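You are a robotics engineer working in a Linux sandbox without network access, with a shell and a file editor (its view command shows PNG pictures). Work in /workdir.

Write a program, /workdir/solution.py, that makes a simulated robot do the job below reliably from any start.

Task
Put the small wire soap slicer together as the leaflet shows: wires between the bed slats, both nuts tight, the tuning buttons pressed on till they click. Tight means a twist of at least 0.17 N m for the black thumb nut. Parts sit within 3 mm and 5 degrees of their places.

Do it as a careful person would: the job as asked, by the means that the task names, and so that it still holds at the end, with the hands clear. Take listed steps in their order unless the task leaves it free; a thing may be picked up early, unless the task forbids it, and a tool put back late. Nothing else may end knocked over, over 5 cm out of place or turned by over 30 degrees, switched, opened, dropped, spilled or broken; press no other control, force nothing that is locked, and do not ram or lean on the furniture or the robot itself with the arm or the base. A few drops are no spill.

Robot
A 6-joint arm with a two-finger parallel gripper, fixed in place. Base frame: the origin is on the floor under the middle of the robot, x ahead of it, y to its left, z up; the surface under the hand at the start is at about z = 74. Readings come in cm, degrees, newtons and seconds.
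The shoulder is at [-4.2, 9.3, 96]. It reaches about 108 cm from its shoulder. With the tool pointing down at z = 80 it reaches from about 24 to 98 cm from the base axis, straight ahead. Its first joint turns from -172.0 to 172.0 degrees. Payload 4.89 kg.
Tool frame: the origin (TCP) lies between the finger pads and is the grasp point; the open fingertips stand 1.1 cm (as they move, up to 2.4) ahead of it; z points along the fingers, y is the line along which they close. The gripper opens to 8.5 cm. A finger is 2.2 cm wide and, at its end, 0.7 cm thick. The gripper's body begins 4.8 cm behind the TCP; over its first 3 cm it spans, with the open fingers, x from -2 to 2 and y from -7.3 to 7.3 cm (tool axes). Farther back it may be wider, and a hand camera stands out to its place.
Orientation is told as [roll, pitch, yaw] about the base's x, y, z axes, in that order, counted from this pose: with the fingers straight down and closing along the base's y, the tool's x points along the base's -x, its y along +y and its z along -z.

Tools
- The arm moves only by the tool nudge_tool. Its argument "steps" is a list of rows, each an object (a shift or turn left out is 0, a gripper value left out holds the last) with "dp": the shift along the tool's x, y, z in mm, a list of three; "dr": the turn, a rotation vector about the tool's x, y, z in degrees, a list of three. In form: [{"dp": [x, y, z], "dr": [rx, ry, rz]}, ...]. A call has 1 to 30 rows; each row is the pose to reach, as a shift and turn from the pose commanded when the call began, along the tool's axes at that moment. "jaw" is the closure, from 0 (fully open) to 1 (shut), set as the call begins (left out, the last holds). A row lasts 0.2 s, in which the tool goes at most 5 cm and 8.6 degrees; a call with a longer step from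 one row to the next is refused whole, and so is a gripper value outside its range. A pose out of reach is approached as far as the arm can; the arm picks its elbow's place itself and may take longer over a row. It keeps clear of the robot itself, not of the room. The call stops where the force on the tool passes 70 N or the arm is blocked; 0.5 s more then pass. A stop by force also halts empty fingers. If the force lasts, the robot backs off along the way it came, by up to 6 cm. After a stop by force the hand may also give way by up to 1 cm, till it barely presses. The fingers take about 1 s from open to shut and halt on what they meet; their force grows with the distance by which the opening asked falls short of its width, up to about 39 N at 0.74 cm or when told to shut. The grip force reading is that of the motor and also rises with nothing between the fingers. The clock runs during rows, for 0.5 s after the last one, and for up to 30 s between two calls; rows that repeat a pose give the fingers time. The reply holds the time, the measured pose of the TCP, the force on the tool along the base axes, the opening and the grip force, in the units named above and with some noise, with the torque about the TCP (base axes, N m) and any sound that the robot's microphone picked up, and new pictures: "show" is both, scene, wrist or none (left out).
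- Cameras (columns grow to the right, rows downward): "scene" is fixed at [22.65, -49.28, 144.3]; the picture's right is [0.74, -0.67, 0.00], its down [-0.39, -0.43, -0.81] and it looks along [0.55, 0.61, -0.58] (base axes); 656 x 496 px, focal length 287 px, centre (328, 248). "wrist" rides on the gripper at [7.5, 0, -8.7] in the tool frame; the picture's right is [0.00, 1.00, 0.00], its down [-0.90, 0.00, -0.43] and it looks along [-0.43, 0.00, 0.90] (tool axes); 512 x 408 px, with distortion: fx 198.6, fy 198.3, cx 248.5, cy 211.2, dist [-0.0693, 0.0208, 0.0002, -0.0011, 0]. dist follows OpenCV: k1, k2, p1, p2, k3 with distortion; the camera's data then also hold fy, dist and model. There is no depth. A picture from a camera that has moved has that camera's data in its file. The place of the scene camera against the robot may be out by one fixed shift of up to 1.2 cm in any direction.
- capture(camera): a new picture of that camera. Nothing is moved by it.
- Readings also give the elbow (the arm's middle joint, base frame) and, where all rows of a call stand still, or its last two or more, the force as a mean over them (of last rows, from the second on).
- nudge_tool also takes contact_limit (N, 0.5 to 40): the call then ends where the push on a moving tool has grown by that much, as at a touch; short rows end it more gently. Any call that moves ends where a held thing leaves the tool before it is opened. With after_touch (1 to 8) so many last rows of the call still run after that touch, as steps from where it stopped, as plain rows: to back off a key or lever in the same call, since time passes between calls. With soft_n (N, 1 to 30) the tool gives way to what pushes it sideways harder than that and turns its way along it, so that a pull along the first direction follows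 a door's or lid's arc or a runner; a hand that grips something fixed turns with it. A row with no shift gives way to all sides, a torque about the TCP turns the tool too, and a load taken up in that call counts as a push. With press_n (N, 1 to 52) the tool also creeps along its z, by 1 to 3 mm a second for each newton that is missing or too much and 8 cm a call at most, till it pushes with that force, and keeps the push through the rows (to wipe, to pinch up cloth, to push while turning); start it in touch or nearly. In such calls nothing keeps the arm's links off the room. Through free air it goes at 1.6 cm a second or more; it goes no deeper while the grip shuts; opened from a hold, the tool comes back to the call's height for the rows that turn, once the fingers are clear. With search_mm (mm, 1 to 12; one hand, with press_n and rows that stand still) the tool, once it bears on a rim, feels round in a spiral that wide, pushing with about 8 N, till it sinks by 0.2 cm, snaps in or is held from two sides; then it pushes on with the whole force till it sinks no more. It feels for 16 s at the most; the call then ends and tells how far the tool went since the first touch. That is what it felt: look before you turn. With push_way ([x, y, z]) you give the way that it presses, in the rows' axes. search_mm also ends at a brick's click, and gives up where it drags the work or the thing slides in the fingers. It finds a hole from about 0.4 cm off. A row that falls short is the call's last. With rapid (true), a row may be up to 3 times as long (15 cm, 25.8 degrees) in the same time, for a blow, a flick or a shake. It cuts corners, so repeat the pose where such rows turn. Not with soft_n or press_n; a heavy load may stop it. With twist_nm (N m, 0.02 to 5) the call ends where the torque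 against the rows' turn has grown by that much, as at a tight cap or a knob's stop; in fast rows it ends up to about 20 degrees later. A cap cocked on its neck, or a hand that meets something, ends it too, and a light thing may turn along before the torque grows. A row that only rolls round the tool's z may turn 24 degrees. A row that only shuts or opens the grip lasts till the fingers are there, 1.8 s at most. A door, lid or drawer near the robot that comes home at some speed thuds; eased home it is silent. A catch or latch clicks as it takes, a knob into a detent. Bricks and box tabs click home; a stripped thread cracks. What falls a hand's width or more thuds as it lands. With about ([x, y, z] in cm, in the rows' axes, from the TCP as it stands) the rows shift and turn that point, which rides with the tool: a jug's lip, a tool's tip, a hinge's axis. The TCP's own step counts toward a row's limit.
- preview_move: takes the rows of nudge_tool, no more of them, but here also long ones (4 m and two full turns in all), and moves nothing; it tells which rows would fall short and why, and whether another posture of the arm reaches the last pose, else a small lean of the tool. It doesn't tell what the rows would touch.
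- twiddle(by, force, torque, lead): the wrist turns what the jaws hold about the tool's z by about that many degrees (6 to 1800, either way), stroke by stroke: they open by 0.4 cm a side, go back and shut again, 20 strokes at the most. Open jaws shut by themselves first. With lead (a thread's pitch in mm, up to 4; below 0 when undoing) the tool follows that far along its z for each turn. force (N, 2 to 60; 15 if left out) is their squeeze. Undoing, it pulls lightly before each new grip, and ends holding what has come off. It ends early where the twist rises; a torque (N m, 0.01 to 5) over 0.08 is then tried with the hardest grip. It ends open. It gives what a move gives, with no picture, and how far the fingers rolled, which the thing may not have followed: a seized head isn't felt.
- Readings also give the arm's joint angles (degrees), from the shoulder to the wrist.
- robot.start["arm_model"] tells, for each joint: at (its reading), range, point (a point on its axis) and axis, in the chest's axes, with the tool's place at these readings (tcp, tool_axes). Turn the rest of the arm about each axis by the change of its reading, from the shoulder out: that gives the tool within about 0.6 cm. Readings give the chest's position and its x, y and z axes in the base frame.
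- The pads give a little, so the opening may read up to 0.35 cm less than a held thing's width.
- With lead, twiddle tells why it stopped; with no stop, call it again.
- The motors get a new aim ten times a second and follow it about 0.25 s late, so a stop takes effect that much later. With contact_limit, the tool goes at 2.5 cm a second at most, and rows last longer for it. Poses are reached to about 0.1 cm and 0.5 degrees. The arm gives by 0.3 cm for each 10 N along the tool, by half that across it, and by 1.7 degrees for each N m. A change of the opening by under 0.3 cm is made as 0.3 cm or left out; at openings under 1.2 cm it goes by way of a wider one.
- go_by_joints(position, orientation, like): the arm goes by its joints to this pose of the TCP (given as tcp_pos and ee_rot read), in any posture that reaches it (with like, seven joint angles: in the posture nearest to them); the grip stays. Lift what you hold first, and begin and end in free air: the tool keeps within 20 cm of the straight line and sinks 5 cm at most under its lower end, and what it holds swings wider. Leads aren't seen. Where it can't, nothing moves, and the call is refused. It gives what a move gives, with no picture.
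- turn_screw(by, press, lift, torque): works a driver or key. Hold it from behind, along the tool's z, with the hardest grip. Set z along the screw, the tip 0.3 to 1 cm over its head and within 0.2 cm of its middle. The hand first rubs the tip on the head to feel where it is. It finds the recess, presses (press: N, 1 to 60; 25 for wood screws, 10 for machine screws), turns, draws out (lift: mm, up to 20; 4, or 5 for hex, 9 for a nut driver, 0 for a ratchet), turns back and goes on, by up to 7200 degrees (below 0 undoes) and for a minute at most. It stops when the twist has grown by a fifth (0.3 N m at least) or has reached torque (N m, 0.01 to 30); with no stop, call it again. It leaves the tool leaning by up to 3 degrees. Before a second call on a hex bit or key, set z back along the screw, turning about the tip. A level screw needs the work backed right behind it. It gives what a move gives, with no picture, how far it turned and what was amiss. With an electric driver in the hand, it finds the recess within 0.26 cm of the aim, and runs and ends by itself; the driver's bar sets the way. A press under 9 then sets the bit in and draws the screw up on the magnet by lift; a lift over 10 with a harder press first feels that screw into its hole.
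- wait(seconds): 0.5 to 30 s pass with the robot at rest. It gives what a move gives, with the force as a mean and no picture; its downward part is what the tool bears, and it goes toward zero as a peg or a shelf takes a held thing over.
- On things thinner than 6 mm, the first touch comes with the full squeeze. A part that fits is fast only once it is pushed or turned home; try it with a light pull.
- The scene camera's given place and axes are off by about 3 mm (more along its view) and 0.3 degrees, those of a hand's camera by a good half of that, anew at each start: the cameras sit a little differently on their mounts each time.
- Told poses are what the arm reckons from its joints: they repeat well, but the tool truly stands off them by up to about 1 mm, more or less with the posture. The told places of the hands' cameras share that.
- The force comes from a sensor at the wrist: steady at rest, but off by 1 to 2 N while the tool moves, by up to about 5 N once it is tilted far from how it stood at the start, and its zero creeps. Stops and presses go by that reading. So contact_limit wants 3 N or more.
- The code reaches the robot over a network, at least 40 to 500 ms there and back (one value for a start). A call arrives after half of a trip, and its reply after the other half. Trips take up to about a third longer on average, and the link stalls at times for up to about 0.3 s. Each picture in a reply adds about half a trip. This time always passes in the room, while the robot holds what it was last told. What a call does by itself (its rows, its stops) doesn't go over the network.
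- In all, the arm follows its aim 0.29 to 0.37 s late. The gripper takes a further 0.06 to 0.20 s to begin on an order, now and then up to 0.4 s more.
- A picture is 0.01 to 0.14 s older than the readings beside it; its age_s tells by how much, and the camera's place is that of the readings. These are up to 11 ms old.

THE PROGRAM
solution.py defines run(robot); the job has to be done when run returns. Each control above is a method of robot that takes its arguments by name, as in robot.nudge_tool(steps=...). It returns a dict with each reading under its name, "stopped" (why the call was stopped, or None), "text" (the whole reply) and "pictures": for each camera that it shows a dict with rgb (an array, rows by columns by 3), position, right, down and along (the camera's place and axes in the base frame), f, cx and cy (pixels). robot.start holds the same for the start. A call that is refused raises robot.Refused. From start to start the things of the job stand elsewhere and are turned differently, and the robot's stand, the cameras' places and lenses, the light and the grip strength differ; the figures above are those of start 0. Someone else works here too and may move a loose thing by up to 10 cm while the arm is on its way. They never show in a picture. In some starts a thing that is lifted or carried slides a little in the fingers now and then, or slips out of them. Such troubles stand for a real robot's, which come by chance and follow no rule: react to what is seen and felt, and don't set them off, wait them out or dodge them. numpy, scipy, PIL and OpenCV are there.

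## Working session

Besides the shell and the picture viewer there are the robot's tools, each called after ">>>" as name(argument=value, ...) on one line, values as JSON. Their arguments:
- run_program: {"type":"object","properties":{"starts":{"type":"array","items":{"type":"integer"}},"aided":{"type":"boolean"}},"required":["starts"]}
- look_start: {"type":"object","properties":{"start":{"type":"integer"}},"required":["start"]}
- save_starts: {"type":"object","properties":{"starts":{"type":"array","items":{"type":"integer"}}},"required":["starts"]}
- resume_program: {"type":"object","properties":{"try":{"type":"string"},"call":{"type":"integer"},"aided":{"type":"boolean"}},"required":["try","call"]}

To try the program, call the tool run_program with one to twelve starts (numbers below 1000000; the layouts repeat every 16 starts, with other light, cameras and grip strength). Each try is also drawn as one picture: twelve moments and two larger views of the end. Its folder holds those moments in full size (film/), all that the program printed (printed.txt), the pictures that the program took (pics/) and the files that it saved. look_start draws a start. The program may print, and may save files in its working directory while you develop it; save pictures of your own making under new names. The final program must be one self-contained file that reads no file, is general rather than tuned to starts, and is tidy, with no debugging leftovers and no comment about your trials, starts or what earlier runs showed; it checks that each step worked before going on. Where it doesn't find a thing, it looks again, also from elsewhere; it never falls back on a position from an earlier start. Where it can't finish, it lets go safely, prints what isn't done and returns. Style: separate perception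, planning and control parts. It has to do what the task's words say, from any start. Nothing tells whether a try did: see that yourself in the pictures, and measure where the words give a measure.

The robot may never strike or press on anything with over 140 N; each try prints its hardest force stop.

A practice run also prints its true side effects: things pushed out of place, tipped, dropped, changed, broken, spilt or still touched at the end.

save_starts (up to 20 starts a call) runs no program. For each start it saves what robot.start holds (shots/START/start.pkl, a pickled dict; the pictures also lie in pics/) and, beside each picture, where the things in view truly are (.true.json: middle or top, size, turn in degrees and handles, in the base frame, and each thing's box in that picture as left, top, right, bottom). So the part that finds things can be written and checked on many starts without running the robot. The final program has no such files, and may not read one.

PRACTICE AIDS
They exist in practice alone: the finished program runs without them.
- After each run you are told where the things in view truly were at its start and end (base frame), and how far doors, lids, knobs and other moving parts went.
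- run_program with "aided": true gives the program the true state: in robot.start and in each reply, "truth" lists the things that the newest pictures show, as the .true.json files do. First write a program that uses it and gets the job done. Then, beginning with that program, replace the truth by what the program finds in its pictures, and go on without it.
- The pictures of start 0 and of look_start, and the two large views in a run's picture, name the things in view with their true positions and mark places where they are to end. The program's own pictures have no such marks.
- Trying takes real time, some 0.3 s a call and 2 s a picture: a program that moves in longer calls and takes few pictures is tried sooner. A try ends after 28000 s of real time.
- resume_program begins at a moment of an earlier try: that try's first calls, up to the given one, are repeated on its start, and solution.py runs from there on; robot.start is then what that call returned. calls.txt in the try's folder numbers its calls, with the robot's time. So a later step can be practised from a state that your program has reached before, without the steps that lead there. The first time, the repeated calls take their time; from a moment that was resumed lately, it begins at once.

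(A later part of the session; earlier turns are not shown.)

>>> run_program(starts=[83,91,94,95,80,81,82,84,85,86,87,88])

```text
start 83: the program ran to its end; ended at 987 s after 397 calls; force stops 0; side effects: none; picture: runs/028_start83/film.png
truly, at the start (base frame, cm): slicer frame middle [55.2, 62.8, 76.8], turned 51.0 degrees; four wire arm middle [32.5, 85.7, 81.0], turned -49.0 degrees; bed slat middle [75.2, 52.5, 76.7], turned 99.0 degrees; bed slat middle [79.6, 47.3, 76.7], turned -47.0 degrees; bed slat middle [82.9, 43.9, 76.7], turned -47.0 degrees; bed slat middle [86.1, 40.5, 76.7], turned -47.0 degrees; bed slat middle [89.3, 37.1, 76.7], turned -47.0 degrees; bearing strap middle [91.9, 22.6, 74.4], turned -27.0 degrees; bearing strap middle [67.9, 29.0, 75.2], turned -63.0 degrees; tuning button middle [15.1, 81.9, 75.5], turned -33.0 degrees; tuning button middle [19.9, 78.3, 75.5], turned -49.0 degrees; tuning button middle [23.6, 74.2, 75.5], turned -49.0 degrees; tuning button middle [27.2, 70.1, 75.5], turned -49.0 degrees; black thumb nut middle [66.4, 40.0, 75.5], turned -47.0 degrees; black thumb nut middle [78.1, 27.7, 75.5], turned -47.0 degrees
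truly, at the end (base frame, cm): slicer frame middle [55.3, 62.5, 76.8], turned 53.0 degrees; four wire arm middle [56.7, 61.5, 82.8], turned 53.0 degrees; bed slat middle [52.9, 57.1, 78.1], turned 53.0 degrees; bed slat middle [54.6, 59.4, 78.1], turned 53.0 degrees; bed slat middle [56.4, 61.7, 78.1], turned 53.0 degrees; bed slat middle [58.1, 64.0, 78.1], turned 53.0 degrees; bed slat middle [59.8, 66.2, 78.1], turned 53.0 degrees; bearing strap middle [55.7, 75.2, 78.4], turned 53.0 degrees; bearing strap middle [43.2, 58.5, 78.4], turned -127.0 degrees; tuning button middle [65.7, 60.1, 79.7], turned -68.0 degrees; tuning button middle [64.0, 57.8, 79.7], turned -86.0 degrees; tuning button middle [62.3, 55.5, 79.7], turned -70.0 degrees; tuning button middle [60.6, 53.2, 79.7], turned -70.0 degrees; black thumb nut middle [41.1, 60.1, 79.6], turned -53.0 degrees; black thumb nut middle [53.6, 76.8, 79.6], turned 91.0 degrees; soap slicer leaflet middle [73.2, 86.4, 87.3], turned -56.0 degrees
The slicer is assembled.

start 91: the program ran to its end; ended at 920 s after 385 calls; force stops 0; side effects: none; picture: runs/028_start91/film.png
truly, at the start (base frame, cm): slicer frame middle [55.8, 44.1, 76.8], turned -46.0 degrees; four wire arm middle [37.7, 67.7, 81.0], turned -37.0 degrees; bed slat middle [75.2, 37.6, 76.7], turned -45.0 degrees; bed slat middle [78.5, 34.3, 76.7], turned -45.0 degrees; bed slat middle [81.8, 31.0, 76.7], turned -45.0 degrees; bed slat middle [85.2, 27.6, 76.7], turned -45.0 degrees; bed slat middle [88.5, 24.3, 76.7], turned -45.0 degrees; bearing strap middle [89.4, 13.3, 74.4], turned 44.0 degrees; bearing strap middle [60.0, 20.9, 75.0], turned 104.0 degrees; tuning button middle [22.6, 61.2, 75.5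], turned -37.0 degrees; tuning button middle [25.7, 59.4, 75.5], turned -161.0 degrees; tuning button middle [31.4, 54.6, 75.5], turned -37.0 degrees; tuning button middle [35.8, 51.3, 75.5], turned -37.0 degrees; black thumb nut middle [64.6, 25.8, 75.5], turned 148.0 degrees; black thumb nut middle [77.5, 14.6, 75.5], turned -45.0 degrees; slicer arm board middle [35.5, 64.7, 74.4], turned -37.0 degrees
truly, at the end (base frame, cm): slicer frame middle [55.7, 44.1, 76.8], turned -46.0 degrees; four wire arm middle [54.4, 43.0, 82.8], turned -46.0 degrees; bed slat middle [50.8, 47.3, 78.1], turned -46.0 degrees; bed slat middle [52.7, 45.3, 78.1], turned -46.0 degrees; bed slat middle [54.7, 43.2, 78.1], turned -46.0 degrees; bed slat middle [56.7, 41.1, 78.1], turned -46.0 degrees; bed slat middle [58.7, 39.1, 78.1], turned -46.0 degrees; bearing strap middle [68.2, 41.7, 78.4], turned -45.0 degrees; bearing strap middle [53.6, 56.7, 78.4], turned 134.0 degrees; tuning button middle [51.5, 34.2, 79.7], turned -113.0 degrees; tuning button middle [49.6, 36.3, 79.7], turned 168.0 degrees; tuning button middle [47.6, 38.4, 79.7], turned -93.0 degrees; tuning button middle [45.6, 40.4, 79.7], turned 7.0 degrees; black thumb nut middle [55.6, 58.5, 79.6], turned -120.0 degrees; black thumb nut middle [70.0, 43.5, 79.6], turned 3.0 degrees; soap slicer leaflet middle [75.2, 70.9, 87.3], turned -46.0 degrees
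The slicer is assembled.

start 94: the program ran to its end; ended at 1154 s after 472 calls; force stops 0; side effects: none; picture: runs/028_start94/film.png
truly, at the start (base frame, cm): slicer frame middle [56.2, 69.1, 76.8], turned 41.0 degrees; four wire arm middle [36.8, 91.8, 81.0], turned -30.0 degrees; bed slat middle [75.2, 58.8, 76.7], turned -45.0 degrees; bed slat middle [78.5, 55.5, 76.7], turned -45.0 degrees; bed slat middle [81.8, 52.1, 76.7], turned -45.0 degrees; bed slat middle [85.2, 48.8, 76.7], turned -45.0 degrees; bed slat middle [88.5, 45.5, 76.7], turned -45.0 degrees; bearing strap middle [53.8, 47.4, 74.4], turned -90.0 degrees; bearing strap middle [83.8, 30.2, 74.4], turned -8.0 degrees; tuning button middle [22.5, 83.6, 75.5], turned -30.0 degrees; tuning button middle [27.2, 80.8, 75.5], turned -30.0 degrees; tuning button middle [31.3, 80.5, 75.5], turned 7.0 degrees; tuning button middle [38.8, 75.5, 75.5], turned -135.0 degrees; black thumb nut middle [63.5, 47.8, 75.5], turned -179.0 degrees; black thumb nut middle [77.5, 35.8, 75.5], turned -45.0 degrees
truly, at the end (base frame, cm): slicer frame middle [53.7, 65.5, 76.8], turned 64.0 degrees; four wire arm middle [55.3, 64.7, 82.8], turned 64.0 degrees; bed slat middle [52.4, 59.8, 78.1], turned 64.0 degrees; bed slat middle [53.7, 62.4, 78.1], turned 64.0 degrees; bed slat middle [54.9, 65.0, 78.1], turned 64.0 degrees; bed slat middle [56.2, 67.5, 78.1], turned 64.0 degrees; bed slat middle [57.4, 70.1, 78.1], turned 65.0 degrees; bearing strap middle [42.6, 59.3, 78.4], turned -116.0 degrees; bearing strap middle [51.6, 78.0, 78.4], turned 64.0 degrees; tuning button middle [64.4, 65.1, 79.7], turned -56.0 degrees; tuning button middle [63.2, 62.5, 79.7], turned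 -55.0 degrees; tuning button middle [61.9, 59.9, 79.7], turned -19.0 degrees; tuning button middle [60.7, 57.3, 79.7], turned -161.0 degrees; black thumb nut middle [40.3, 60.5, 79.6], turned -170.0 degrees; black thumb nut middle [49.3, 79.2, 79.6], turned 100.0 degrees; slicer parts board middle [77.1, 47.4, 74.4], turned -45.0 degrees
Trying again: the arm is not in its seat.
Trying again: the strap slipped from the fingers.
The slicer is assembled.

start 95: the program ran to its end; ended at 1039 s after 391 calls; force stops 0; side effects: none; picture: runs/028_start95/film.png
truly, at the start (base frame, cm): slicer frame middle [46.0, 61.9, 76.8], turned -41.0 degrees; four wire arm middle [28.5, 85.9, 81.0], turned -54.0 degrees; bed slat middle [68.1, 51.8, 76.7], turned -45.0 degrees; bed slat middle [71.4, 48.4, 76.7], turned -45.0 degrees; bed slat middle [74.8, 45.1, 76.7], turned -45.0 degrees; bed slat middle [78.1, 41.8, 76.7], turned -45.0 degrees; bed slat middle [80.4, 37.1, 76.7], turned -53.0 degrees; bearing strap middle [83.0, 22.3, 74.4], turned 12.0 degrees; bearing strap middle [69.7, 20.0, 74.9], turned -162.0 degrees; tuning button middle [12.1, 84.1, 75.5], turned -54.0 degrees; tuning button middle [15.3, 79.7, 75.5], turned -54.0 degrees; tuning button middle [18.6, 75.2, 75.5], turned -54.0 degrees; tuning button middle [21.8, 70.8, 75.5], turned -54.0 degrees; black thumb nut middle [58.4, 40.8, 75.5], turned -45.0 degrees; black thumb nut middle [70.8, 30.2, 75.5], turned -66.0 degrees
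truly, at the end (base frame, cm): slicer frame middle [45.9, 61.8, 76.8], turned -41.0 degrees; four wire arm middle [44.8, 60.6, 82.8], turned -41.0 degrees; bed slat middle [40.7, 64.6, 78.1], turned -41.0 degrees; bed slat middle [42.9, 62.7, 78.1], turned -41.0 degrees; bed slat middle [45.0, 60.8, 78.1], turned -41.0 degrees; bed slat middle [47.2, 58.9, 78.1], turned -41.0 degrees; bed slat middle [49.4, 57.1, 78.1], turned -41.0 degrees; bearing strap middle [58.5, 60.6, 78.4], turned -41.0 degrees; bearing strap middle [42.8, 74.2, 78.4], turned 139.0 degrees; tuning button middle [42.8, 51.6, 79.7], turned -140.0 degrees; tuning button middle [40.6, 53.5, 79.7], turned -140.0 degrees; tuning button middle [38.5, 55.4, 79.7], turned -140.0 degrees; tuning button middle [36.3, 57.2, 79.7], turned -19.0 degrees; black thumb nut middle [44.6, 76.1, 79.6], turned 34.0 degrees; black thumb nut middle [60.3, 62.5, 79.6], turned -23.0 degrees; soap slicer leaflet middle [75.3, 78.9, 87.3], turned -32.0 degrees
Trying again: the slat is not where it was.
The slicer is assembled.

start 80: the program ran to its end; ended at 1087 s after 393 calls; force stops 0; side effects: none; picture: runs/028_start80/film.png
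truly, at the start (base frame, cm): slicer frame middle [52.0, 44.7, 76.8], turned 162.0 degrees; four wire arm middle [32.3, 69.2, 81.0], turned -38.0 degrees; bed slat middle [71.7, 34.1, 76.7], turned -45.0 degrees; bed slat middle [75.0, 30.8, 76.7], turned -45.0 degrees; bed slat middle [78.3, 27.4, 76.7], turned -45.0 degrees; bed slat middle [81.6, 24.1, 76.7], turned -45.0 degrees; bed slat middle [85.0, 20.8, 76.7], turned -45.0 degrees; bearing strap middle [82.8, 5.7, 74.4], turned -122.0 degrees; bearing strap middle [59.7, 13.3, 74.4], turned -135.0 degrees; tuning button middle [16.9, 63.1, 75.5], turned -38.0 degrees; tuning button middle [21.3, 59.7, 75.5], turned -38.0 degrees; tuning button middle [25.6, 56.3, 75.5], turned -38.0 degrees; tuning button middle [29.9, 52.9, 75.5], turned -38.0 degrees; black thumb nut middle [61.9, 23.1, 75.5], turned -45.0 degrees; black thumb nut middle [74.0, 11.1, 75.5], turned -45.0 degrees; slicer parts board middle [73.6, 22.7, 74.4], turned -45.0 degrees
truly, at the end (base frame, cm): slicer frame middle [51.9, 44.6, 76.8], turned 162.0 degrees; four wire arm middle [52.4, 46.3, 82.8], turned 162.0 degrees; bed slat middle [57.8, 44.1, 78.1], turned 162.0 degrees; bed slat middle [55.1, 45.0, 78.1], turned 162.0 degrees; bed slat middle [52.3, 45.9, 78.1], turned 162.0 degrees; bed slat middle [49.6, 46.8, 78.1], turned 162.0 degrees; bed slat middle [46.9, 47.6, 78.1], turned 162.0 degrees; bearing strap middle [39.7, 40.9, 78.4], turned -18.0 degrees; bearing strap middle [59.5, 34.3, 78.4], turned -18.0 degrees; tuning button middle [50.9, 55.3, 79.7], turned -101.0 degrees; tuning button middle [53.6, 54.4, 79.7], turned -87.0 degrees; tuning button middle [56.3, 53.5, 79.7], turned -87.0 degrees; tuning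 button middle [59.0, 52.6, 79.7], turned -86.0 degrees; black thumb nut middle [58.6, 31.9, 79.6], turned 71.0 degrees; black thumb nut middle [38.9, 38.5, 79.6], turned 31.0 degrees; soap slicer leaflet middle [75.6, 61.4, 87.3], turned -45.0 degrees
The slicer is assembled.

start 81: the program ran to its end; ended at 1017 s after 389 calls; force stops 0; side effects: none; picture: runs/028_start81/film.png
truly, at the start (base frame, cm): slicer frame middle [66.2, 53.9, 76.8], turned -49.0 degrees; four wire arm middle [45.3, 76.5, 81.0], turned -56.0 degrees; bed slat middle [81.2, 44.3, 76.7], turned -44.0 degrees; bed slat middle [84.6, 41.0, 76.7], turned -44.0 degrees; bed slat middle [88.0, 37.8, 76.7], turned -44.0 degrees; bed slat middle [91.4, 34.5, 76.7], turned -44.0 degrees; bed slat middle [94.8, 31.3, 76.7], turned -44.0 degrees; bearing strap middle [59.3, 36.6, 74.4], turned 41.0 degrees; bearing strap middle [96.7, 20.2, 74.4], turned -118.0 degrees; black thumb nut middle [71.7, 33.1, 75.5], turned -44.0 degrees; black thumb nut middle [84.3, 20.2, 75.5], turned -93.0 degrees
truly, at the end (base frame, cm): slicer frame middle [65.2, 53.1, 76.8], turned -49.0 degrees; four wire arm middle [63.9, 52.1, 82.8], turned -49.0 degrees; bed slat middle [60.5, 56.6, 78.1], turned -49.0 degrees; bed slat middle [62.4, 54.4, 78.1], turned -49.0 degrees; bed slat middle [64.3, 52.2, 78.1], turned -49.0 degrees; bed slat middle [66.1, 50.1, 78.1], turned -49.0 degrees; bed slat middle [68.0, 47.9, 78.1], turned -49.0 degrees; bearing strap middle [63.9, 65.8, 78.4], turned 131.0 degrees; bearing strap middle [77.6, 50.1, 78.4], turned 131.0 degrees; tuning button middle [60.6, 43.5, 79.7], turned -135.0 degrees; tuning button middle [58.7, 45.7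, 79.7], turned -130.0 degrees; tuning button middle [56.9, 47.9, 79.8], turned -135.0 degrees; tuning button middle [55.0, 50.0, 79.7], turned -17.0 degrees; black thumb nut middle [65.8, 67.5, 79.6], turned 46.0 degrees; black thumb nut middle [79.5, 51.8, 79.6], turned -42.0 degrees; soap slicer leaflet middle [85.0, 76.2, 87.3], turned -44.0 degrees
The slicer is assembled.

start 82: the program ran to its end; ended at 944 s after 388 calls; force stops 0; side effects: none; picture: runs/028_start82/film.png
truly, at the start (base frame, cm): slicer frame middle [64.1, 51.3, 76.8], turned -50.0 degrees; four wire arm middle [43.0, 71.6, 81.0], turned -35.0 degrees; bed slat middle [78.7, 41.1, 76.7], turned -45.0 degrees; bed slat middle [82.1, 37.8, 76.7], turned -45.0 degrees; bed slat middle [85.4, 34.5, 76.7], turned -45.0 degrees; bed slat middle [88.7, 31.1, 76.7], turned -45.0 degrees; bed slat middle [92.0, 27.8, 76.7], turned -45.0 degrees; bearing strap middle [66.8, 25.5, 75.2], turned 70.0 degrees; bearing strap middle [56.0, 34.1, 74.4], turned -97.0 degrees; tuning button middle [28.0, 64.5, 75.5], turned -35.0 degrees; tuning button middle [32.5, 61.4, 75.5], turned -35.0 degrees; tuning button middle [37.1, 58.3, 75.5], turned -35.0 degrees; tuning button middle [41.6, 55.1, 75.5], turned -35.0 degrees; black thumb nut middle [69.0, 30.1, 75.5], turned -45.0 degrees; black thumb nut middle [80.0, 18.0, 75.5], turned -83.0 degrees; slicer arm board middle [40.8, 68.5, 74.4], turned -35.0 degrees
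truly, at the end (base frame, cm): slicer frame middle [64.1, 51.2, 76.8], turned -51.0 degrees; four wire arm middle [62.8, 50.1, 82.8], turned -51.0 degrees; bed slat middle [59.4, 54.8, 78.1], turned -51.0 degrees; bed slat middle [61.2, 52.6, 78.1], turned -50.0 degrees; bed slat middle [63.0, 50.3, 78.1], turned -50.0 degrees; bed slat middle [64.8, 48.1, 78.1], turned -50.0 degrees; bed slat middle [66.7, 46.0, 78.1], turned -50.0 degrees; bearing strap middle [76.4, 47.8, 78.4], turned 130.0 degrees; bearing strap middle [63.1, 63.9, 78.4], turned -51.0 degrees; tuning button middle [59.3, 41.6, 79.7], turned -115.0 degrees; tuning button middle [57.5, 43.8, 79.7], turned -115.0 degrees; tuning button middle [55.6, 46.1, 79.7], turned -99.0 degrees; tuning button middle [53.8, 48.3, 79.7], turned 5.0 degrees; black thumb nut middle [65.1, 65.5, 79.6], turned 41.0 degrees; black thumb nut middle [78.3, 49.5, 79.6], turned -35.0 degrees; soap slicer leaflet middle [81.8, 72.2, 87.3], turned -44.0 degrees
The slicer is assembled.

start 84: the program ran to its end; ended at 1076 s after 401 calls; force stops 0; side effects: none; picture: runs/028_start84/film.png
truly, at the start (base frame, cm): slicer frame middle [41.6, 64.5, 76.8], turned -145.0 degrees; four wire arm middle [18.7, 92.0, 81.0], turned -63.0 degrees; bed slat middle [61.0, 51.7, 76.7], turned -45.0 degrees; bed slat middle [64.4, 48.4, 76.7], turned -45.0 degrees; bed slat middle [67.7, 45.1, 76.7], turned -45.0 degrees; bed slat middle [71.0, 41.8, 76.7], turned -45.0 degrees; bed slat middle [74.3, 38.5, 76.7], turned -45.0 degrees; bearing strap middle [54.8, 26.8, 75.0], turned -8.0 degrees; bearing strap middle [66.7, 18.4, 74.4], turned -142.0 degrees; tuning button middle [5.9, 82.6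, 75.5], turned -46.0 degrees; tuning button middle [9.7, 78.6, 75.5], turned -46.0 degrees; tuning button middle [14.5, 73.8, 75.5], turned 123.0 degrees; tuning button middle [17.3, 70.7, 75.5], turned -46.0 degrees; black thumb nut middle [53.1, 40.3, 75.5], turned 44.0 degrees; black thumb nut middle [63.8, 30.6, 75.5], turned -117.0 degrees; slicer parts board middle [63.0, 40.4, 74.4], turned -45.0 degrees
truly, at the end (base frame, cm): slicer frame middle [41.5, 64.4, 76.8], turned -145.0 degrees; four wire arm middle [40.6, 65.8, 82.8], turned -145.0 degrees; bed slat middle [45.4, 68.8, 78.1], turned -145.0 degrees; bed slat middle [43.0, 67.2, 78.1], turned -145.0 degrees; bed slat middle [40.8, 65.5, 78.1], turned -145.0 degrees; bed slat middle [38.4, 63.9, 78.1], turned -145.0 degrees; bed slat middle [36.1, 62.2, 78.1], turned -145.0 degrees; bearing strap middle [54.3, 64.4, 78.4], turned 35.0 degrees; bearing strap middle [37.3, 52.5, 78.4], turned 35.0 degrees; tuning button middle [32.5, 70.0, 79.7], turned -56.0 degrees; tuning button middle [34.8, 71.6, 79.7], turned -55.0 degrees; tuning button middle [37.1, 73.3, 79.7], turned 97.0 degrees; tuning button middle [39.5, 74.9, 79.7], turned -71.0 degrees; black thumb nut middle [55.7, 62.4, 79.6], turned 23.0 degrees; black thumb nut middle [38.8, 50.3, 79.6], turned -4.0 degrees; soap slicer leaflet middle [62.9, 81.4, 87.3], turned -40.0 degrees
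Trying again: the nut was not between the fingers.
The slicer is assembled.

start 85: the program ran to its end; ended at 925 s after 371 calls; force stops 0; side effects: none; picture: runs/028_start85/film.png
truly, at the start (base frame, cm): slicer frame middle [55.4, 52.5, 76.8], turned -38.0 degrees; four wire arm middle [33.0, 74.7, 81.0], turned -34.0 degrees; bed slat middle [69.6, 39.8, 76.7], turned 126.0 degrees; bed slat middle [74.7, 36.4, 76.7], turned -45.0 degrees; bed slat middle [78.0, 33.0, 76.7], turned -45.0 degrees; bed slat middle [81.4, 29.7, 76.7], turned -45.0 degrees; bed slat middle [84.7, 26.3, 76.7], turned -45.0 degrees; bearing strap middle [95.0, 25.5, 74.4], turned 99.0 degrees; bearing strap middle [50.9, 30.2, 74.4], turned 122.0 degrees; tuning button middle [18.2, 67.5, 75.5], turned -34.0 degrees; tuning button middle [22.7, 64.4, 75.5], turned -34.0 degrees; tuning button middle [27.3, 61.3, 75.5], turned -34.0 degrees; tuning button middle [32.9, 56.4, 75.5], turned -126.0 degrees; black thumb nut middle [61.7, 28.8, 75.5], turned -45.0 degrees; black thumb nut middle [75.6, 16.0, 75.5], turned 0.0 degrees; slicer parts board middle [73.3, 28.4, 74.4], turned -45.0 degrees
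truly, at the end (base frame, cm): slicer frame middle [55.4, 52.5, 76.8], turned -38.0 degrees; four wire arm middle [54.2, 51.2, 82.8], turned -38.0 degrees; bed slat middle [50.0, 54.9, 78.1], turned -38.0 degrees; bed slat middle [52.3, 53.2, 78.1], turned -38.0 degrees; bed slat middle [54.5, 51.4, 78.1], turned -38.0 degrees; bed slat middle [56.8, 49.7, 78.1], turned -38.0 degrees; bed slat middle [59.0, 47.9, 78.1], turned -38.0 degrees; bearing strap middle [68.0, 51.8, 78.4], turned -38.0 degrees; bearing strap middle [51.7, 64.6, 78.4], turned 142.0 degrees; tuning button middle [52.6, 42.2, 79.7], turned -117.0 degrees; tuning button middle [50.3, 44.0, 79.7], turned -102.0 degrees; tuning button middle [48.1, 45.8, 79.7], turned -103.0 degrees; tuning button middle [45.8, 47.5, 79.7], turned -74.0 degrees; black thumb nut middle [53.3, 66.7, 79.6], turned 56.0 degrees; black thumb nut middle [69.7, 53.8, 79.6], turned 63.0 degrees; soap slicer leaflet middle [77.1, 69.4, 87.3], turned -46.0 degrees
The slicer is assembled.

start 86: the program ran to its end; ended at 1093 s after 415 calls; force stops 0; side effects: none; picture: runs/028_start86/film.png
truly, at the start (base frame, cm): slicer frame middle [52.6, 50.0, 76.8], turned -35.0 degrees; four wire arm middle [35.3, 74.2, 81.0], turned -39.0 degrees; bed slat middle [72.1, 39.7, 76.7], turned -45.0 degrees; bed slat middle [75.3, 36.4, 76.7], turned -45.0 degrees; bed slat middle [78.6, 33.0, 76.7], turned -45.0 degrees; bed slat middle [81.9, 29.7, 76.7], turned -45.0 degrees; bed slat middle [83.8, 25.5, 76.7], turned -47.0 degrees; bearing strap middle [96.6, 27.2, 74.4], turned -78.0 degrees; bearing strap middle [64.8, 33.9, 75.2], turned 43.0 degrees; tuning button middle [19.8,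 68.4, 75.5], turned -39.0 degrees; tuning button middle [23.7, 67.1, 75.5], turned 107.0 degrees; tuning button middle [28.3, 61.4, 75.5], turned -39.0 degrees; tuning button middle [32.6, 57.9, 75.5], turned -39.0 degrees; black thumb nut middle [59.8, 28.7, 75.5], turned -30.0 degrees; black thumb nut middle [74.2, 16.7, 75.5], turned -45.0 degrees; slicer arm board middle [32.8, 71.3, 74.4], turned -39.0 degrees
truly, at the end (base frame, cm): slicer frame middle [52.5, 50.0, 76.8], turned -35.0 degrees; four wire arm middle [51.5, 48.6, 82.8], turned -35.0 degrees; bed slat middle [47.1, 52.2, 78.1], turned -35.0 degrees; bed slat middle [49.4, 50.5, 78.1], turned -35.0 degrees; bed slat middle [51.8, 48.8, 78.1], turned -35.0 degrees; bed slat middle [54.1, 47.1, 78.1], turned -35.0 degrees; bed slat middle [56.4, 45.6, 78.1], turned -35.0 degrees; bearing strap middle [65.2, 49.9, 78.4], turned 145.0 degrees; bearing strap middle [48.3, 62.0, 78.4], turned 144.0 degrees; tuning button middle [50.4, 39.5, 79.7], turned -119.0 degrees; tuning button middle [48.0, 41.1, 79.7], turned 40.0 degrees; tuning button middle [45.7, 42.8, 79.7], turned -106.0 degrees; tuning button middle [43.4, 44.4, 79.7], turned -124.0 degrees; black thumb nut middle [49.8, 64.1, 79.6], turned 70.0 degrees; black thumb nut middle [66.8, 52.0, 79.6], turned 19.0 degrees; soap slicer leaflet middle [79.1, 67.8, 87.3], turned -45.0 degrees
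Trying again: the strap slipped from the fingers.
Trying again: the strap slipped from the fingers.
The slicer is assembled.

start 87: the program ran to its end; ended at 1057 s after 425 calls; force stops 0; side effects: none; picture: runs/028_start87/film.png
truly, at the start (base frame, cm): slicer frame middle [44.1, 55.0, 76.8], turned -147.0 degrees; four wire arm middle [30.4, 80.3, 81.0], turned -46.0 degrees; bed slat middle [64.6, 48.2, 76.7], turned -45.0 degrees; bed slat middle [67.9, 44.9, 76.7], turned -45.0 degrees; bed slat middle [71.2, 41.5, 76.7], turned -45.0 degrees; bed slat middle [74.6, 38.2, 76.7], turned -45.0 degrees; bed slat middle [77.9, 34.9, 76.7], turned -45.0 degrees; bearing strap middle [79.2, 25.3, 74.4], turned -108.0 degrees; bearing strap middle [50.8, 33.1, 75.2], turned 19.0 degrees; tuning button middle [14.4, 76.3, 75.5], turned -46.0 degrees; tuning button middle [18.2, 72.3, 75.5], turned -46.0 degrees; tuning button middle [22.0, 68.4, 75.5], turned -46.0 degrees; tuning button middle [25.8, 64.4, 75.5], turned -46.0 degrees; black thumb nut middle [54.9, 37.2, 75.5], turned -45.0 degrees; black thumb nut middle [66.9, 25.2, 75.5], turned -45.0 degrees; slicer arm board middle [27.6, 77.7, 74.4], turned -46.0 degrees
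truly, at the end (base frame, cm): slicer frame middle [44.1, 54.9, 76.8], turned -147.0 degrees; four wire arm middle [43.1, 56.3, 82.8], turned -147.0 degrees; bed slat middle [48.1, 59.2, 78.1], turned -147.0 degrees; bed slat middle [45.8, 57.6, 78.1], turned -147.0 degrees; bed slat middle [43.4, 56.0, 78.1], turned -147.0 degrees; bed slat middle [40.9, 54.5, 78.1], turned -147.0 degrees; bed slat middle [38.5, 52.9, 78.1], turned -147.0 degrees; bearing strap middle [39.3, 43.2, 78.4], turned 33.0 degrees; bearing strap middle [56.7, 54.4, 78.4], turned 33.0 degrees; tuning button middle [35.1, 60.8, 79.7], turned -73.0 degrees; tuning button middle [37.5, 62.3, 79.7], turned -73.0 degrees; tuning button middle [39.9, 63.9, 79.7], turned -57.0 degrees; tuning button middle [42.3, 65.4, 79.7], turned -58.0 degrees; black thumb nut middle [58.2, 52.3, 79.6], turned -70.0 degrees; black thumb nut middle [40.7, 40.9, 79.6], turned 73.0 degrees; slicer arm board middle [27.6, 77.7, 74.4], turned -46.0 degrees
Trying again: the slat slipped from the fingers.
The slicer is assembled.

start 88: the program ran to its end; ended at 1022 s after 378 calls; force stops 0; side effects: none; picture: runs/028_start88/film.png
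truly, at the start (base frame, cm): slicer frame middle [52.2, 59.6, 76.8], turned -53.0 degrees; four wire arm middle [37.3, 86.4, 81.0], turned -45.0 degrees; bed slat middle [75.2, 51.7, 76.7], turned -45.0 degrees; bed slat middle [78.5, 48.4, 76.7], turned -45.0 degrees; bed slat middle [81.8, 45.1, 76.7], turned -45.0 degrees; bed slat middle [85.2, 41.8, 76.7], turned -45.0 degrees; bed slat middle [88.5, 38.4, 76.7], turned -45.0 degrees; bearing strap middle [92.5, 23.6, 74.4], turned 22.0 degrees; bearing strap middle [87.7, 30.7, 74.4], turned -32.0 degrees; tuning button middle [23.8, 82.3, 75.5], turned -93.0 degrees; tuning button middle [25.2, 78.3, 75.5], turned -45.0 degrees; tuning button middle [29.1, 74.4, 75.5], turned -45.0 degrees; tuning button middle [33.0, 70.5, 75.5], turned -45.0 degrees; black thumb nut middle [65.5, 40.7, 75.5], turned -45.0 degrees; black thumb nut middle [77.5, 28.7, 75.5], turned -45.0 degrees; slicer arm board middle [34.6, 83.7, 74.4], turned -45.0 degrees
truly, at the end (base frame, cm): slicer frame middle [52.1, 59.6, 76.8], turned -53.0 degrees; four wire arm middle [50.6, 58.6, 82.8], turned -54.0 degrees; bed slat middle [47.5, 63.4, 78.1], turned -53.0 degrees; bed slat middle [49.2, 61.1, 78.1], turned -53.0 degrees; bed slat middle [50.9, 58.8, 78.1], turned -53.0 degrees; bed slat middle [52.7, 56.5, 78.1], turned -53.0 degrees; bed slat middle [54.3, 54.2, 78.1], turned -54.0 degrees; bearing strap middle [64.1, 55.5, 78.4], turned -53.0 degrees; bearing strap middle [51.7, 72.3, 78.4], turned 126.0 degrees; tuning button middle [46.7, 50.4, 79.7], turned 169.0 degrees; tuning button middle [45.0, 52.7, 79.7], turned -9.0 degrees; tuning button middle [43.3, 55.0, 79.7], turned -9.0 degrees; tuning button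 middle [41.6, 57.3, 79.7], turned -24.0 degrees; black thumb nut middle [53.8, 73.8, 79.6], turned 19.0 degrees; black thumb nut middle [66.2, 57.1, 79.6], turned -19.0 degrees; slicer arm board middle [34.6, 83.7, 74.4], turned -45.0 degrees
The slicer is assembled.
```

```bash
cd /workdir && python dev/sum.py 028 | cut -c1-220; cat dev/dbg.py
```

```text
028_start80 mount [-0.12 -0.08 -0.03 -0.13  0.03  0.18] missing [] 
 slat | 0.06(0,-8) | 0.02(-1,-4) | 0.06(8,-1) | 0.03(1,3) | -0.0(2,6) 
 arm | -0.06(5,-4) 
 strap | -0.06(-3,-1) | -0.1(8,-1) 
 nut | 0.54(5,3) T0.31 | 0.47(2,0) T0.33 
 button | 0.7(-1,1) FEEL click | 0.79(11,5) FEEL click | 0.8(4,8) FEEL click | 0.78(7,-1) FEEL click
028_start81 mount [-0.03  0.14  0.08 -0.14 -0.07 -0.07] missing [] 
 slat | DRAW_FRAME_NEARER 0.02(-1,3) | 0.06(-2,1) | 0.03(0,1) | 0.01(-2,3) | 0.03(-5,-2) 
 arm | 0.01(-3,3) 
 strap | -0.01(-3,0) | 0.03(-4,-1) 
 nut | 0.57(-2,8) T0.28 | 0.58(2,1) T0.28 
 button | 0.13(-1,3) click | 0.52(-2,7) FEEL click | 0.37(4,-3) click | 0.82(9,1) FEEL click
028_start82 mount [ 0.09 -0.01  0.03 -0.17  0.05 -0.19] missing [] 
 slat | 0.05(-1,-7) | 0.02(-3,0) | 0.03(-1,0) | 0.07(-2,-4) | 0.04(-2,3) 
 arm | 0.01(-4,3) 
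 strap | 0.08(-1,-7) | 1.7(3,-3) 0.5(-3,-8) FEEL 
 nut | 0.59(3,-5) T0.29 | 0.62(0,0) T0.27 
 button | 0.11(-4,5) click | 0.62(-4,2) FEEL click | 0.16(-4,-3) click | 0.14(-5,-2) click
028_start83 mount [ 0.06 -0.08 -0.06 -0.29 -0.1   0.15] missing [] 
 slat | DRAW_FRAME_NEARER -0.09(4,3) | -0.03(-1,2) | 0.0(4,0) | -0.06(7,6) | -0.04(-3,3) 
 arm | -0.03(9,3) 
 strap | 0.03(-4,0) | 1.54(-3,8) -0.02(3,1) 
 nut | 0.59(3,0) T0.29 | 0.53(7,-4) T0.27 
 button | 0.19(-3,7) click | 0.23(-2,2) click | 0.82(-2,-9) FEEL click | 0.2(1,6) click
028_start84 mount [-0.01 -0.1  -0.1  -0.14 -0.12  0.11] missing [] 
 slat | -0.03(-8,5) | -0.03(-4,-2) | -0.05(-3,5) | -0.04(1,1) | -0.06(0,6) 
 arm | -0.02(-4,-1) 
 strap | -0.07(-3,0) | -0.04(-5,2) 
 nut | !the nut was not between the fingers SEARCH resT74.73/0.0 0.57(7,-1) T0.27 | 0.51(6,1) T0.33 
 button | 0.11(-7,-1) click | 0.04(0,-5) click | 0.63(-3,-1) FEEL click | 0.86(4,4) FEEL click
028_start85 mount [-0.07  0.22  0.15 -0.01  0.04  0.1 ] missing [] 
 slat | 0.09(-2,1) | 0.04(7,-1) | 0.08(2,1) | 0.03(-3,1) | 0.06(-5,0) 
 arm | -0.02(-1,5) 
 strap | 0.1(3,-2) | -0.05(-8,-5) 
 nut | 0.54(0,5) T0.28 | 0.6(-2,-6) T0.29 
 button | 0.17(-2,3) click | 0.15(-1,-2) click | 0.14(-3,-1) click | 0.57(0,5) FEEL click
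028_start86 mount [ 0.04 -0.18 -0.1  -0.06  0.15  0.11] missing [] 
 slat | 0.08(-2,0) | -0.01(-3,-2) | 0.08(1,-6) | -0.01(0,-2) | 0.02(-4,8) 
 arm | -0.03(5,4) 
 strap | 0.14(3,-7) | !the strap slipped from the fingers SEARCH resT74.11/0.0 !the strap slipped from the fingers SEARCH resT74.11/0.0 -0.07(-3,1) 
 nut | 0.59(2,0) T0.28 | 0.55(-4,-3) T0.27 
 button | 0.21(2,-1) click | 0.59(-2,-1) FEEL click | -0.11(2,1) click | 0.12(0,-4) click
028_start87 SEARCH resT74.77/0.0 mount [ 0.   -0.19 -0.06 -0.26  0.01  0.05] missing [] 
 slat | 0.05(8,-6) | 0.01(-2,4) | 0.53(-6,-2) 0.09(3,0) | -0.05(0,-5) | !the slat slipped from the fingers SEARCH resT74.75/0.0 0.02(2,-3) 
 arm | 0.01(-3,2) 
 strap | 0.05(2,0) | -0.08(-3,-9) 
 nut | 0.58(-1,3) T0.28 | 0.54(6,3) T0.27 
 button | 0.16(-3,2) click | 0.65(2,4) FEEL click | 0.75(11,3) FEEL click | 0.14(-5,-1) click
028_start88 mount [ 0.04  0.14  0.07 -0.01  0.05  0.05] missing [] 
 slat | -0.02(-1,-1) | -0.06(2,2) | -0.0(0,4) | -0.06(1,7) | -0.03(5,3) 
 arm | -0.01(-1,2) 
 strap | 0.08(2,3) | -0.01(5,-2) 
 nut | 0.56(-4,1) T0.37 | 0.58(-6,-4) T0.3 
 button | 0.17(-2,-8) click | 0.85(3,4) FEEL click | 0.17(4,-2) click | 0.13(1,2) click
028_start91 mount [-0.12 -0.13 -0.04 -0.04 -0.08  0.15] missing [] 
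 slat | -0.02(3,0) | -0.04(1,3) | -0.03(-3,3) | -0.06(3,1) | -0.07(1,1) 
 arm | 0.0(-3,1) 
 strap | 1.63(-3,2) 0.11(3,-6) | -0.03(4,0) 
 nut | 0.52(2,1) T0.28 | 0.54(3,-2) T0.33 
 button | 0.1(1,-5) click | 0.62(-4,5) FEEL click | 0.76(6,-4) FEEL click | 0.77(8,-3) FEEL click
028_start94 mount [ 0.06 -0.25 -0.25 -0.11  0.1   0.12] missing [] 
 slat | DRAW_FRAME_NEARER -0.0(6,4) | -0.04(-1,0) | 0.0(3,-3) | -0.02(0,4) | -0.03(-1,-2) 
 arm | 1.28(3,8) 1.26(-1,0) FEEL 1.2(0,-1) FEEL !the arm is not in its seat SEARCH resT77.06/6.4 -0.05(6,2) 
 strap | !the strap slipped from the fingers SEARCH resT73.89/0.0 -0.04(-1,8) | -0.01(-6,1) 
 nut | 0.53(0,-4) T0.27 | 0.61(4,-1) T0.29 
 button | 0.57(1,5) FEEL click | 0.75(-3,-4) FEEL click | 0.18(-6,3) click | 0.67(-9,1) FEEL click
028_start95 mount [ 0.17 -0.12 -0.12  0.01  0.   -0.01] missing [] 
 slat | -0.02(-1,1) | !the slat is not where it was SEARCH resT74.58/0.0 -0.02(3,5) | -0.04(-2,-1) | -0.03(-2,1) | -0.04(2,10) 
 arm | -0.0(0,-6) 
 strap | 0.01(1,3) | -0.0(0,-7) 
 nut | 0.56(-4,-4) T0.27 | 0.56(7,-2) T0.27 
 button | 0.05(2,1) click | 0.08(-3,-1) click | 0.1(7,1) click | 0.14(1,2) click
import pickle as _pk
np.set_printoptions(precision=3,suppress=True,linewidth=160)
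def show(p): return '[%.2f %.2f %.2f|%.1f %.1f]'%(*p[:3,3],bearing(p[:3,0]),lean(p))
_look=Hand.look; _n=[0]
def _look2(self,*a,**k):
    v=_look(self,*a,**k); _n[0]+=1
    pic=dict(self.reading['pictures']['wrist']); pic['rgb']=np.asarray(pic['rgb'],np.uint8)
    _pk.dump(dict(pic=pic,tool=v.tool,opening=v.opening,mount=v.mount,truth=self.reading.get('truth'),t=self.reading['t']),open('v%03d.pkl'%_n[0],'wb')); v.n=_n[0]
    return v
Hand.look=_look2
def truths(r):
    T={}
    for t in r['truth']:
        k={'slicer frame':'frame','four wire arm':'arm','bed slat':'slat','bearing strap':'strap','black thumb nut':'nut','tuning button':'button'}.get(t['name'])
        if k: T.setdefault(k,[]).append(upright(*t['centre'][:2],t['foot_top_z'][0],t['yaw']))
    return T
def resumed(robot,n):
    st=_pk.load(open('/workdir/shots/%d/start.pkl'%(n%16),'rb'))
    print('keys',list(robot.start))
    robot.start.setdefault('arm_model',st['arm_model']); return st
_std=('t:','tcp_pos','ee_rot','ft_force','wrist_torque','width','grasp_force','joint angles','elbow','chest','joints allow','mean force')
def _extra(h): return [l[:140] for l in h.reading['text'].split('\n') if l.strip() and not l.startswith(_std)]
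_log=open('log.txt','w')
def log(*a): print(*a,file=_log,flush=True)
_calls=[0]
class _Proxy:
    def __init__(s,r): s._r=r; s.start=r.start; s.Refused=r.Refused
    def __getattr__(s,k):
        f=getattr(s._r,k)
        def g(**kw):
            r=f(**kw); _calls[0]+=1
            ex=[l[:160] for l in r['text'].split('\n') if l.strip() and not l.startswith(_std) and 'pics/' not in l]
            log('    #%d %.0fs %s%s %s z%.2f F%s Tz%.2f w%.2f g%.0f %s'%(_calls[0],r['t'],k[:5],len(kw.get('steps',[])) or '',{a:(round(b,2) if isinstance(b,float) else b) for a,b in kw.items() if a not in('steps','position','orientation','like')} or '',r['tcp_pos'][2]-74,np.round(r.get('mean force',r['ft_force']),1),r['wrist_torque'][2],r['width'],r['grasp_force'],ex or ''))
            return r
        return g
_fit=fit_part
def fit_part(views,shape,guess,*a,**k):
    f=_fit(views,shape,guess,*a,**k)
    if k.get('search',a[2] if len(a)>2 else 8) not in(5,10): log('  fit',[n for n in SHAPES if SHAPES[n] is shape] or ['frame'],[getattr(v,'n',0) for v in views],twist_between(guess,f.pose).round(2),'s%.2f n%d'%(f.support,f.count),show(f.pose))
    return f
def _wrap(cls,name):
    f=getattr(cls,name)
    def g(self,*a,**k):
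        d=[x.kind+show(x.pose) if isinstance(x,Thing) else show(x) if isinstance(x,np.ndarray) and x.shape==(4,4) else x for x in a if isinstance(x,(Thing,np.ndarray,str))]
        log('>',name,*d)
        if name in('candidates','resolve'):
            _pk.dump(dict(level=self.level,axes=self.table_axes,limits=self.table_limits,things=[(t.kind,t.pose,t.seat,t.askew) for t in self.things],views=[v.n for v in (a[0] if name=='candidates' else a[1])],args=(a[1:] if name=='candidates' else (a[0].kind,a[0].pose))),open('s%03d_%s.pkl'%(_n[0],name),'wb'))
        try: r=f(self,*a,**k)
        except Exception as e:
            log('!',name,repr(e)); raise
        if name=='lower_onto' and self.mover.held: log('<',name,round(self.height_over(a[0]),2),twist_between(self.scene.frame.pose@a[0],self.mover.held.pose).round(2))
        elif name=='survey':
            log('mount',twist_between(np.eye(4),self.hand.mount).round(2),'missing',self.scene.missing())
            for t in self.scene.things: log('   ',t.kind,show(t.pose))
            log('table',bearing(self.scene.table_axes[0]),self.scene.table_limits.T.round(1).tolist())
        elif name in('candidates','standing'): log('<',name,[t.kind+show(t.pose) for t in r])
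        elif name=='resolve': log('<',name,r,show(a[0].pose),a[0].askew)
        elif name=='rescue' and r: log('<',name,show(r.pose),r.width,'part in hand',twist_between(r.pose,a[0].pose).round(2))
        elif name=='resting_place' and r is not None: log('<',name,show(r),'part',show(r@a[1]))
        elif isinstance(r,Thing): log('<',name,show(r.pose))
        elif r is not None and not isinstance(r,(np.ndarray,list)): log('<',name,r)
        return r
    setattr(cls,name,g)
for _c in (Assembly,Mover,Scout,Scene,Planner):
    for _m in ('survey','search','pick','lower_onto','release','mount','set_down','stand_up','find_frame_again','start_thread','screw_down','tighten','press_button','install','draw_frame_nearer','examine','candidates','resolve','rescue','resting_place','inspect','let_go'):
        if hasattr(_c,_m): _wrap(_c,_m)
_run=run
def run(robot): _run(_Proxy(robot))
```

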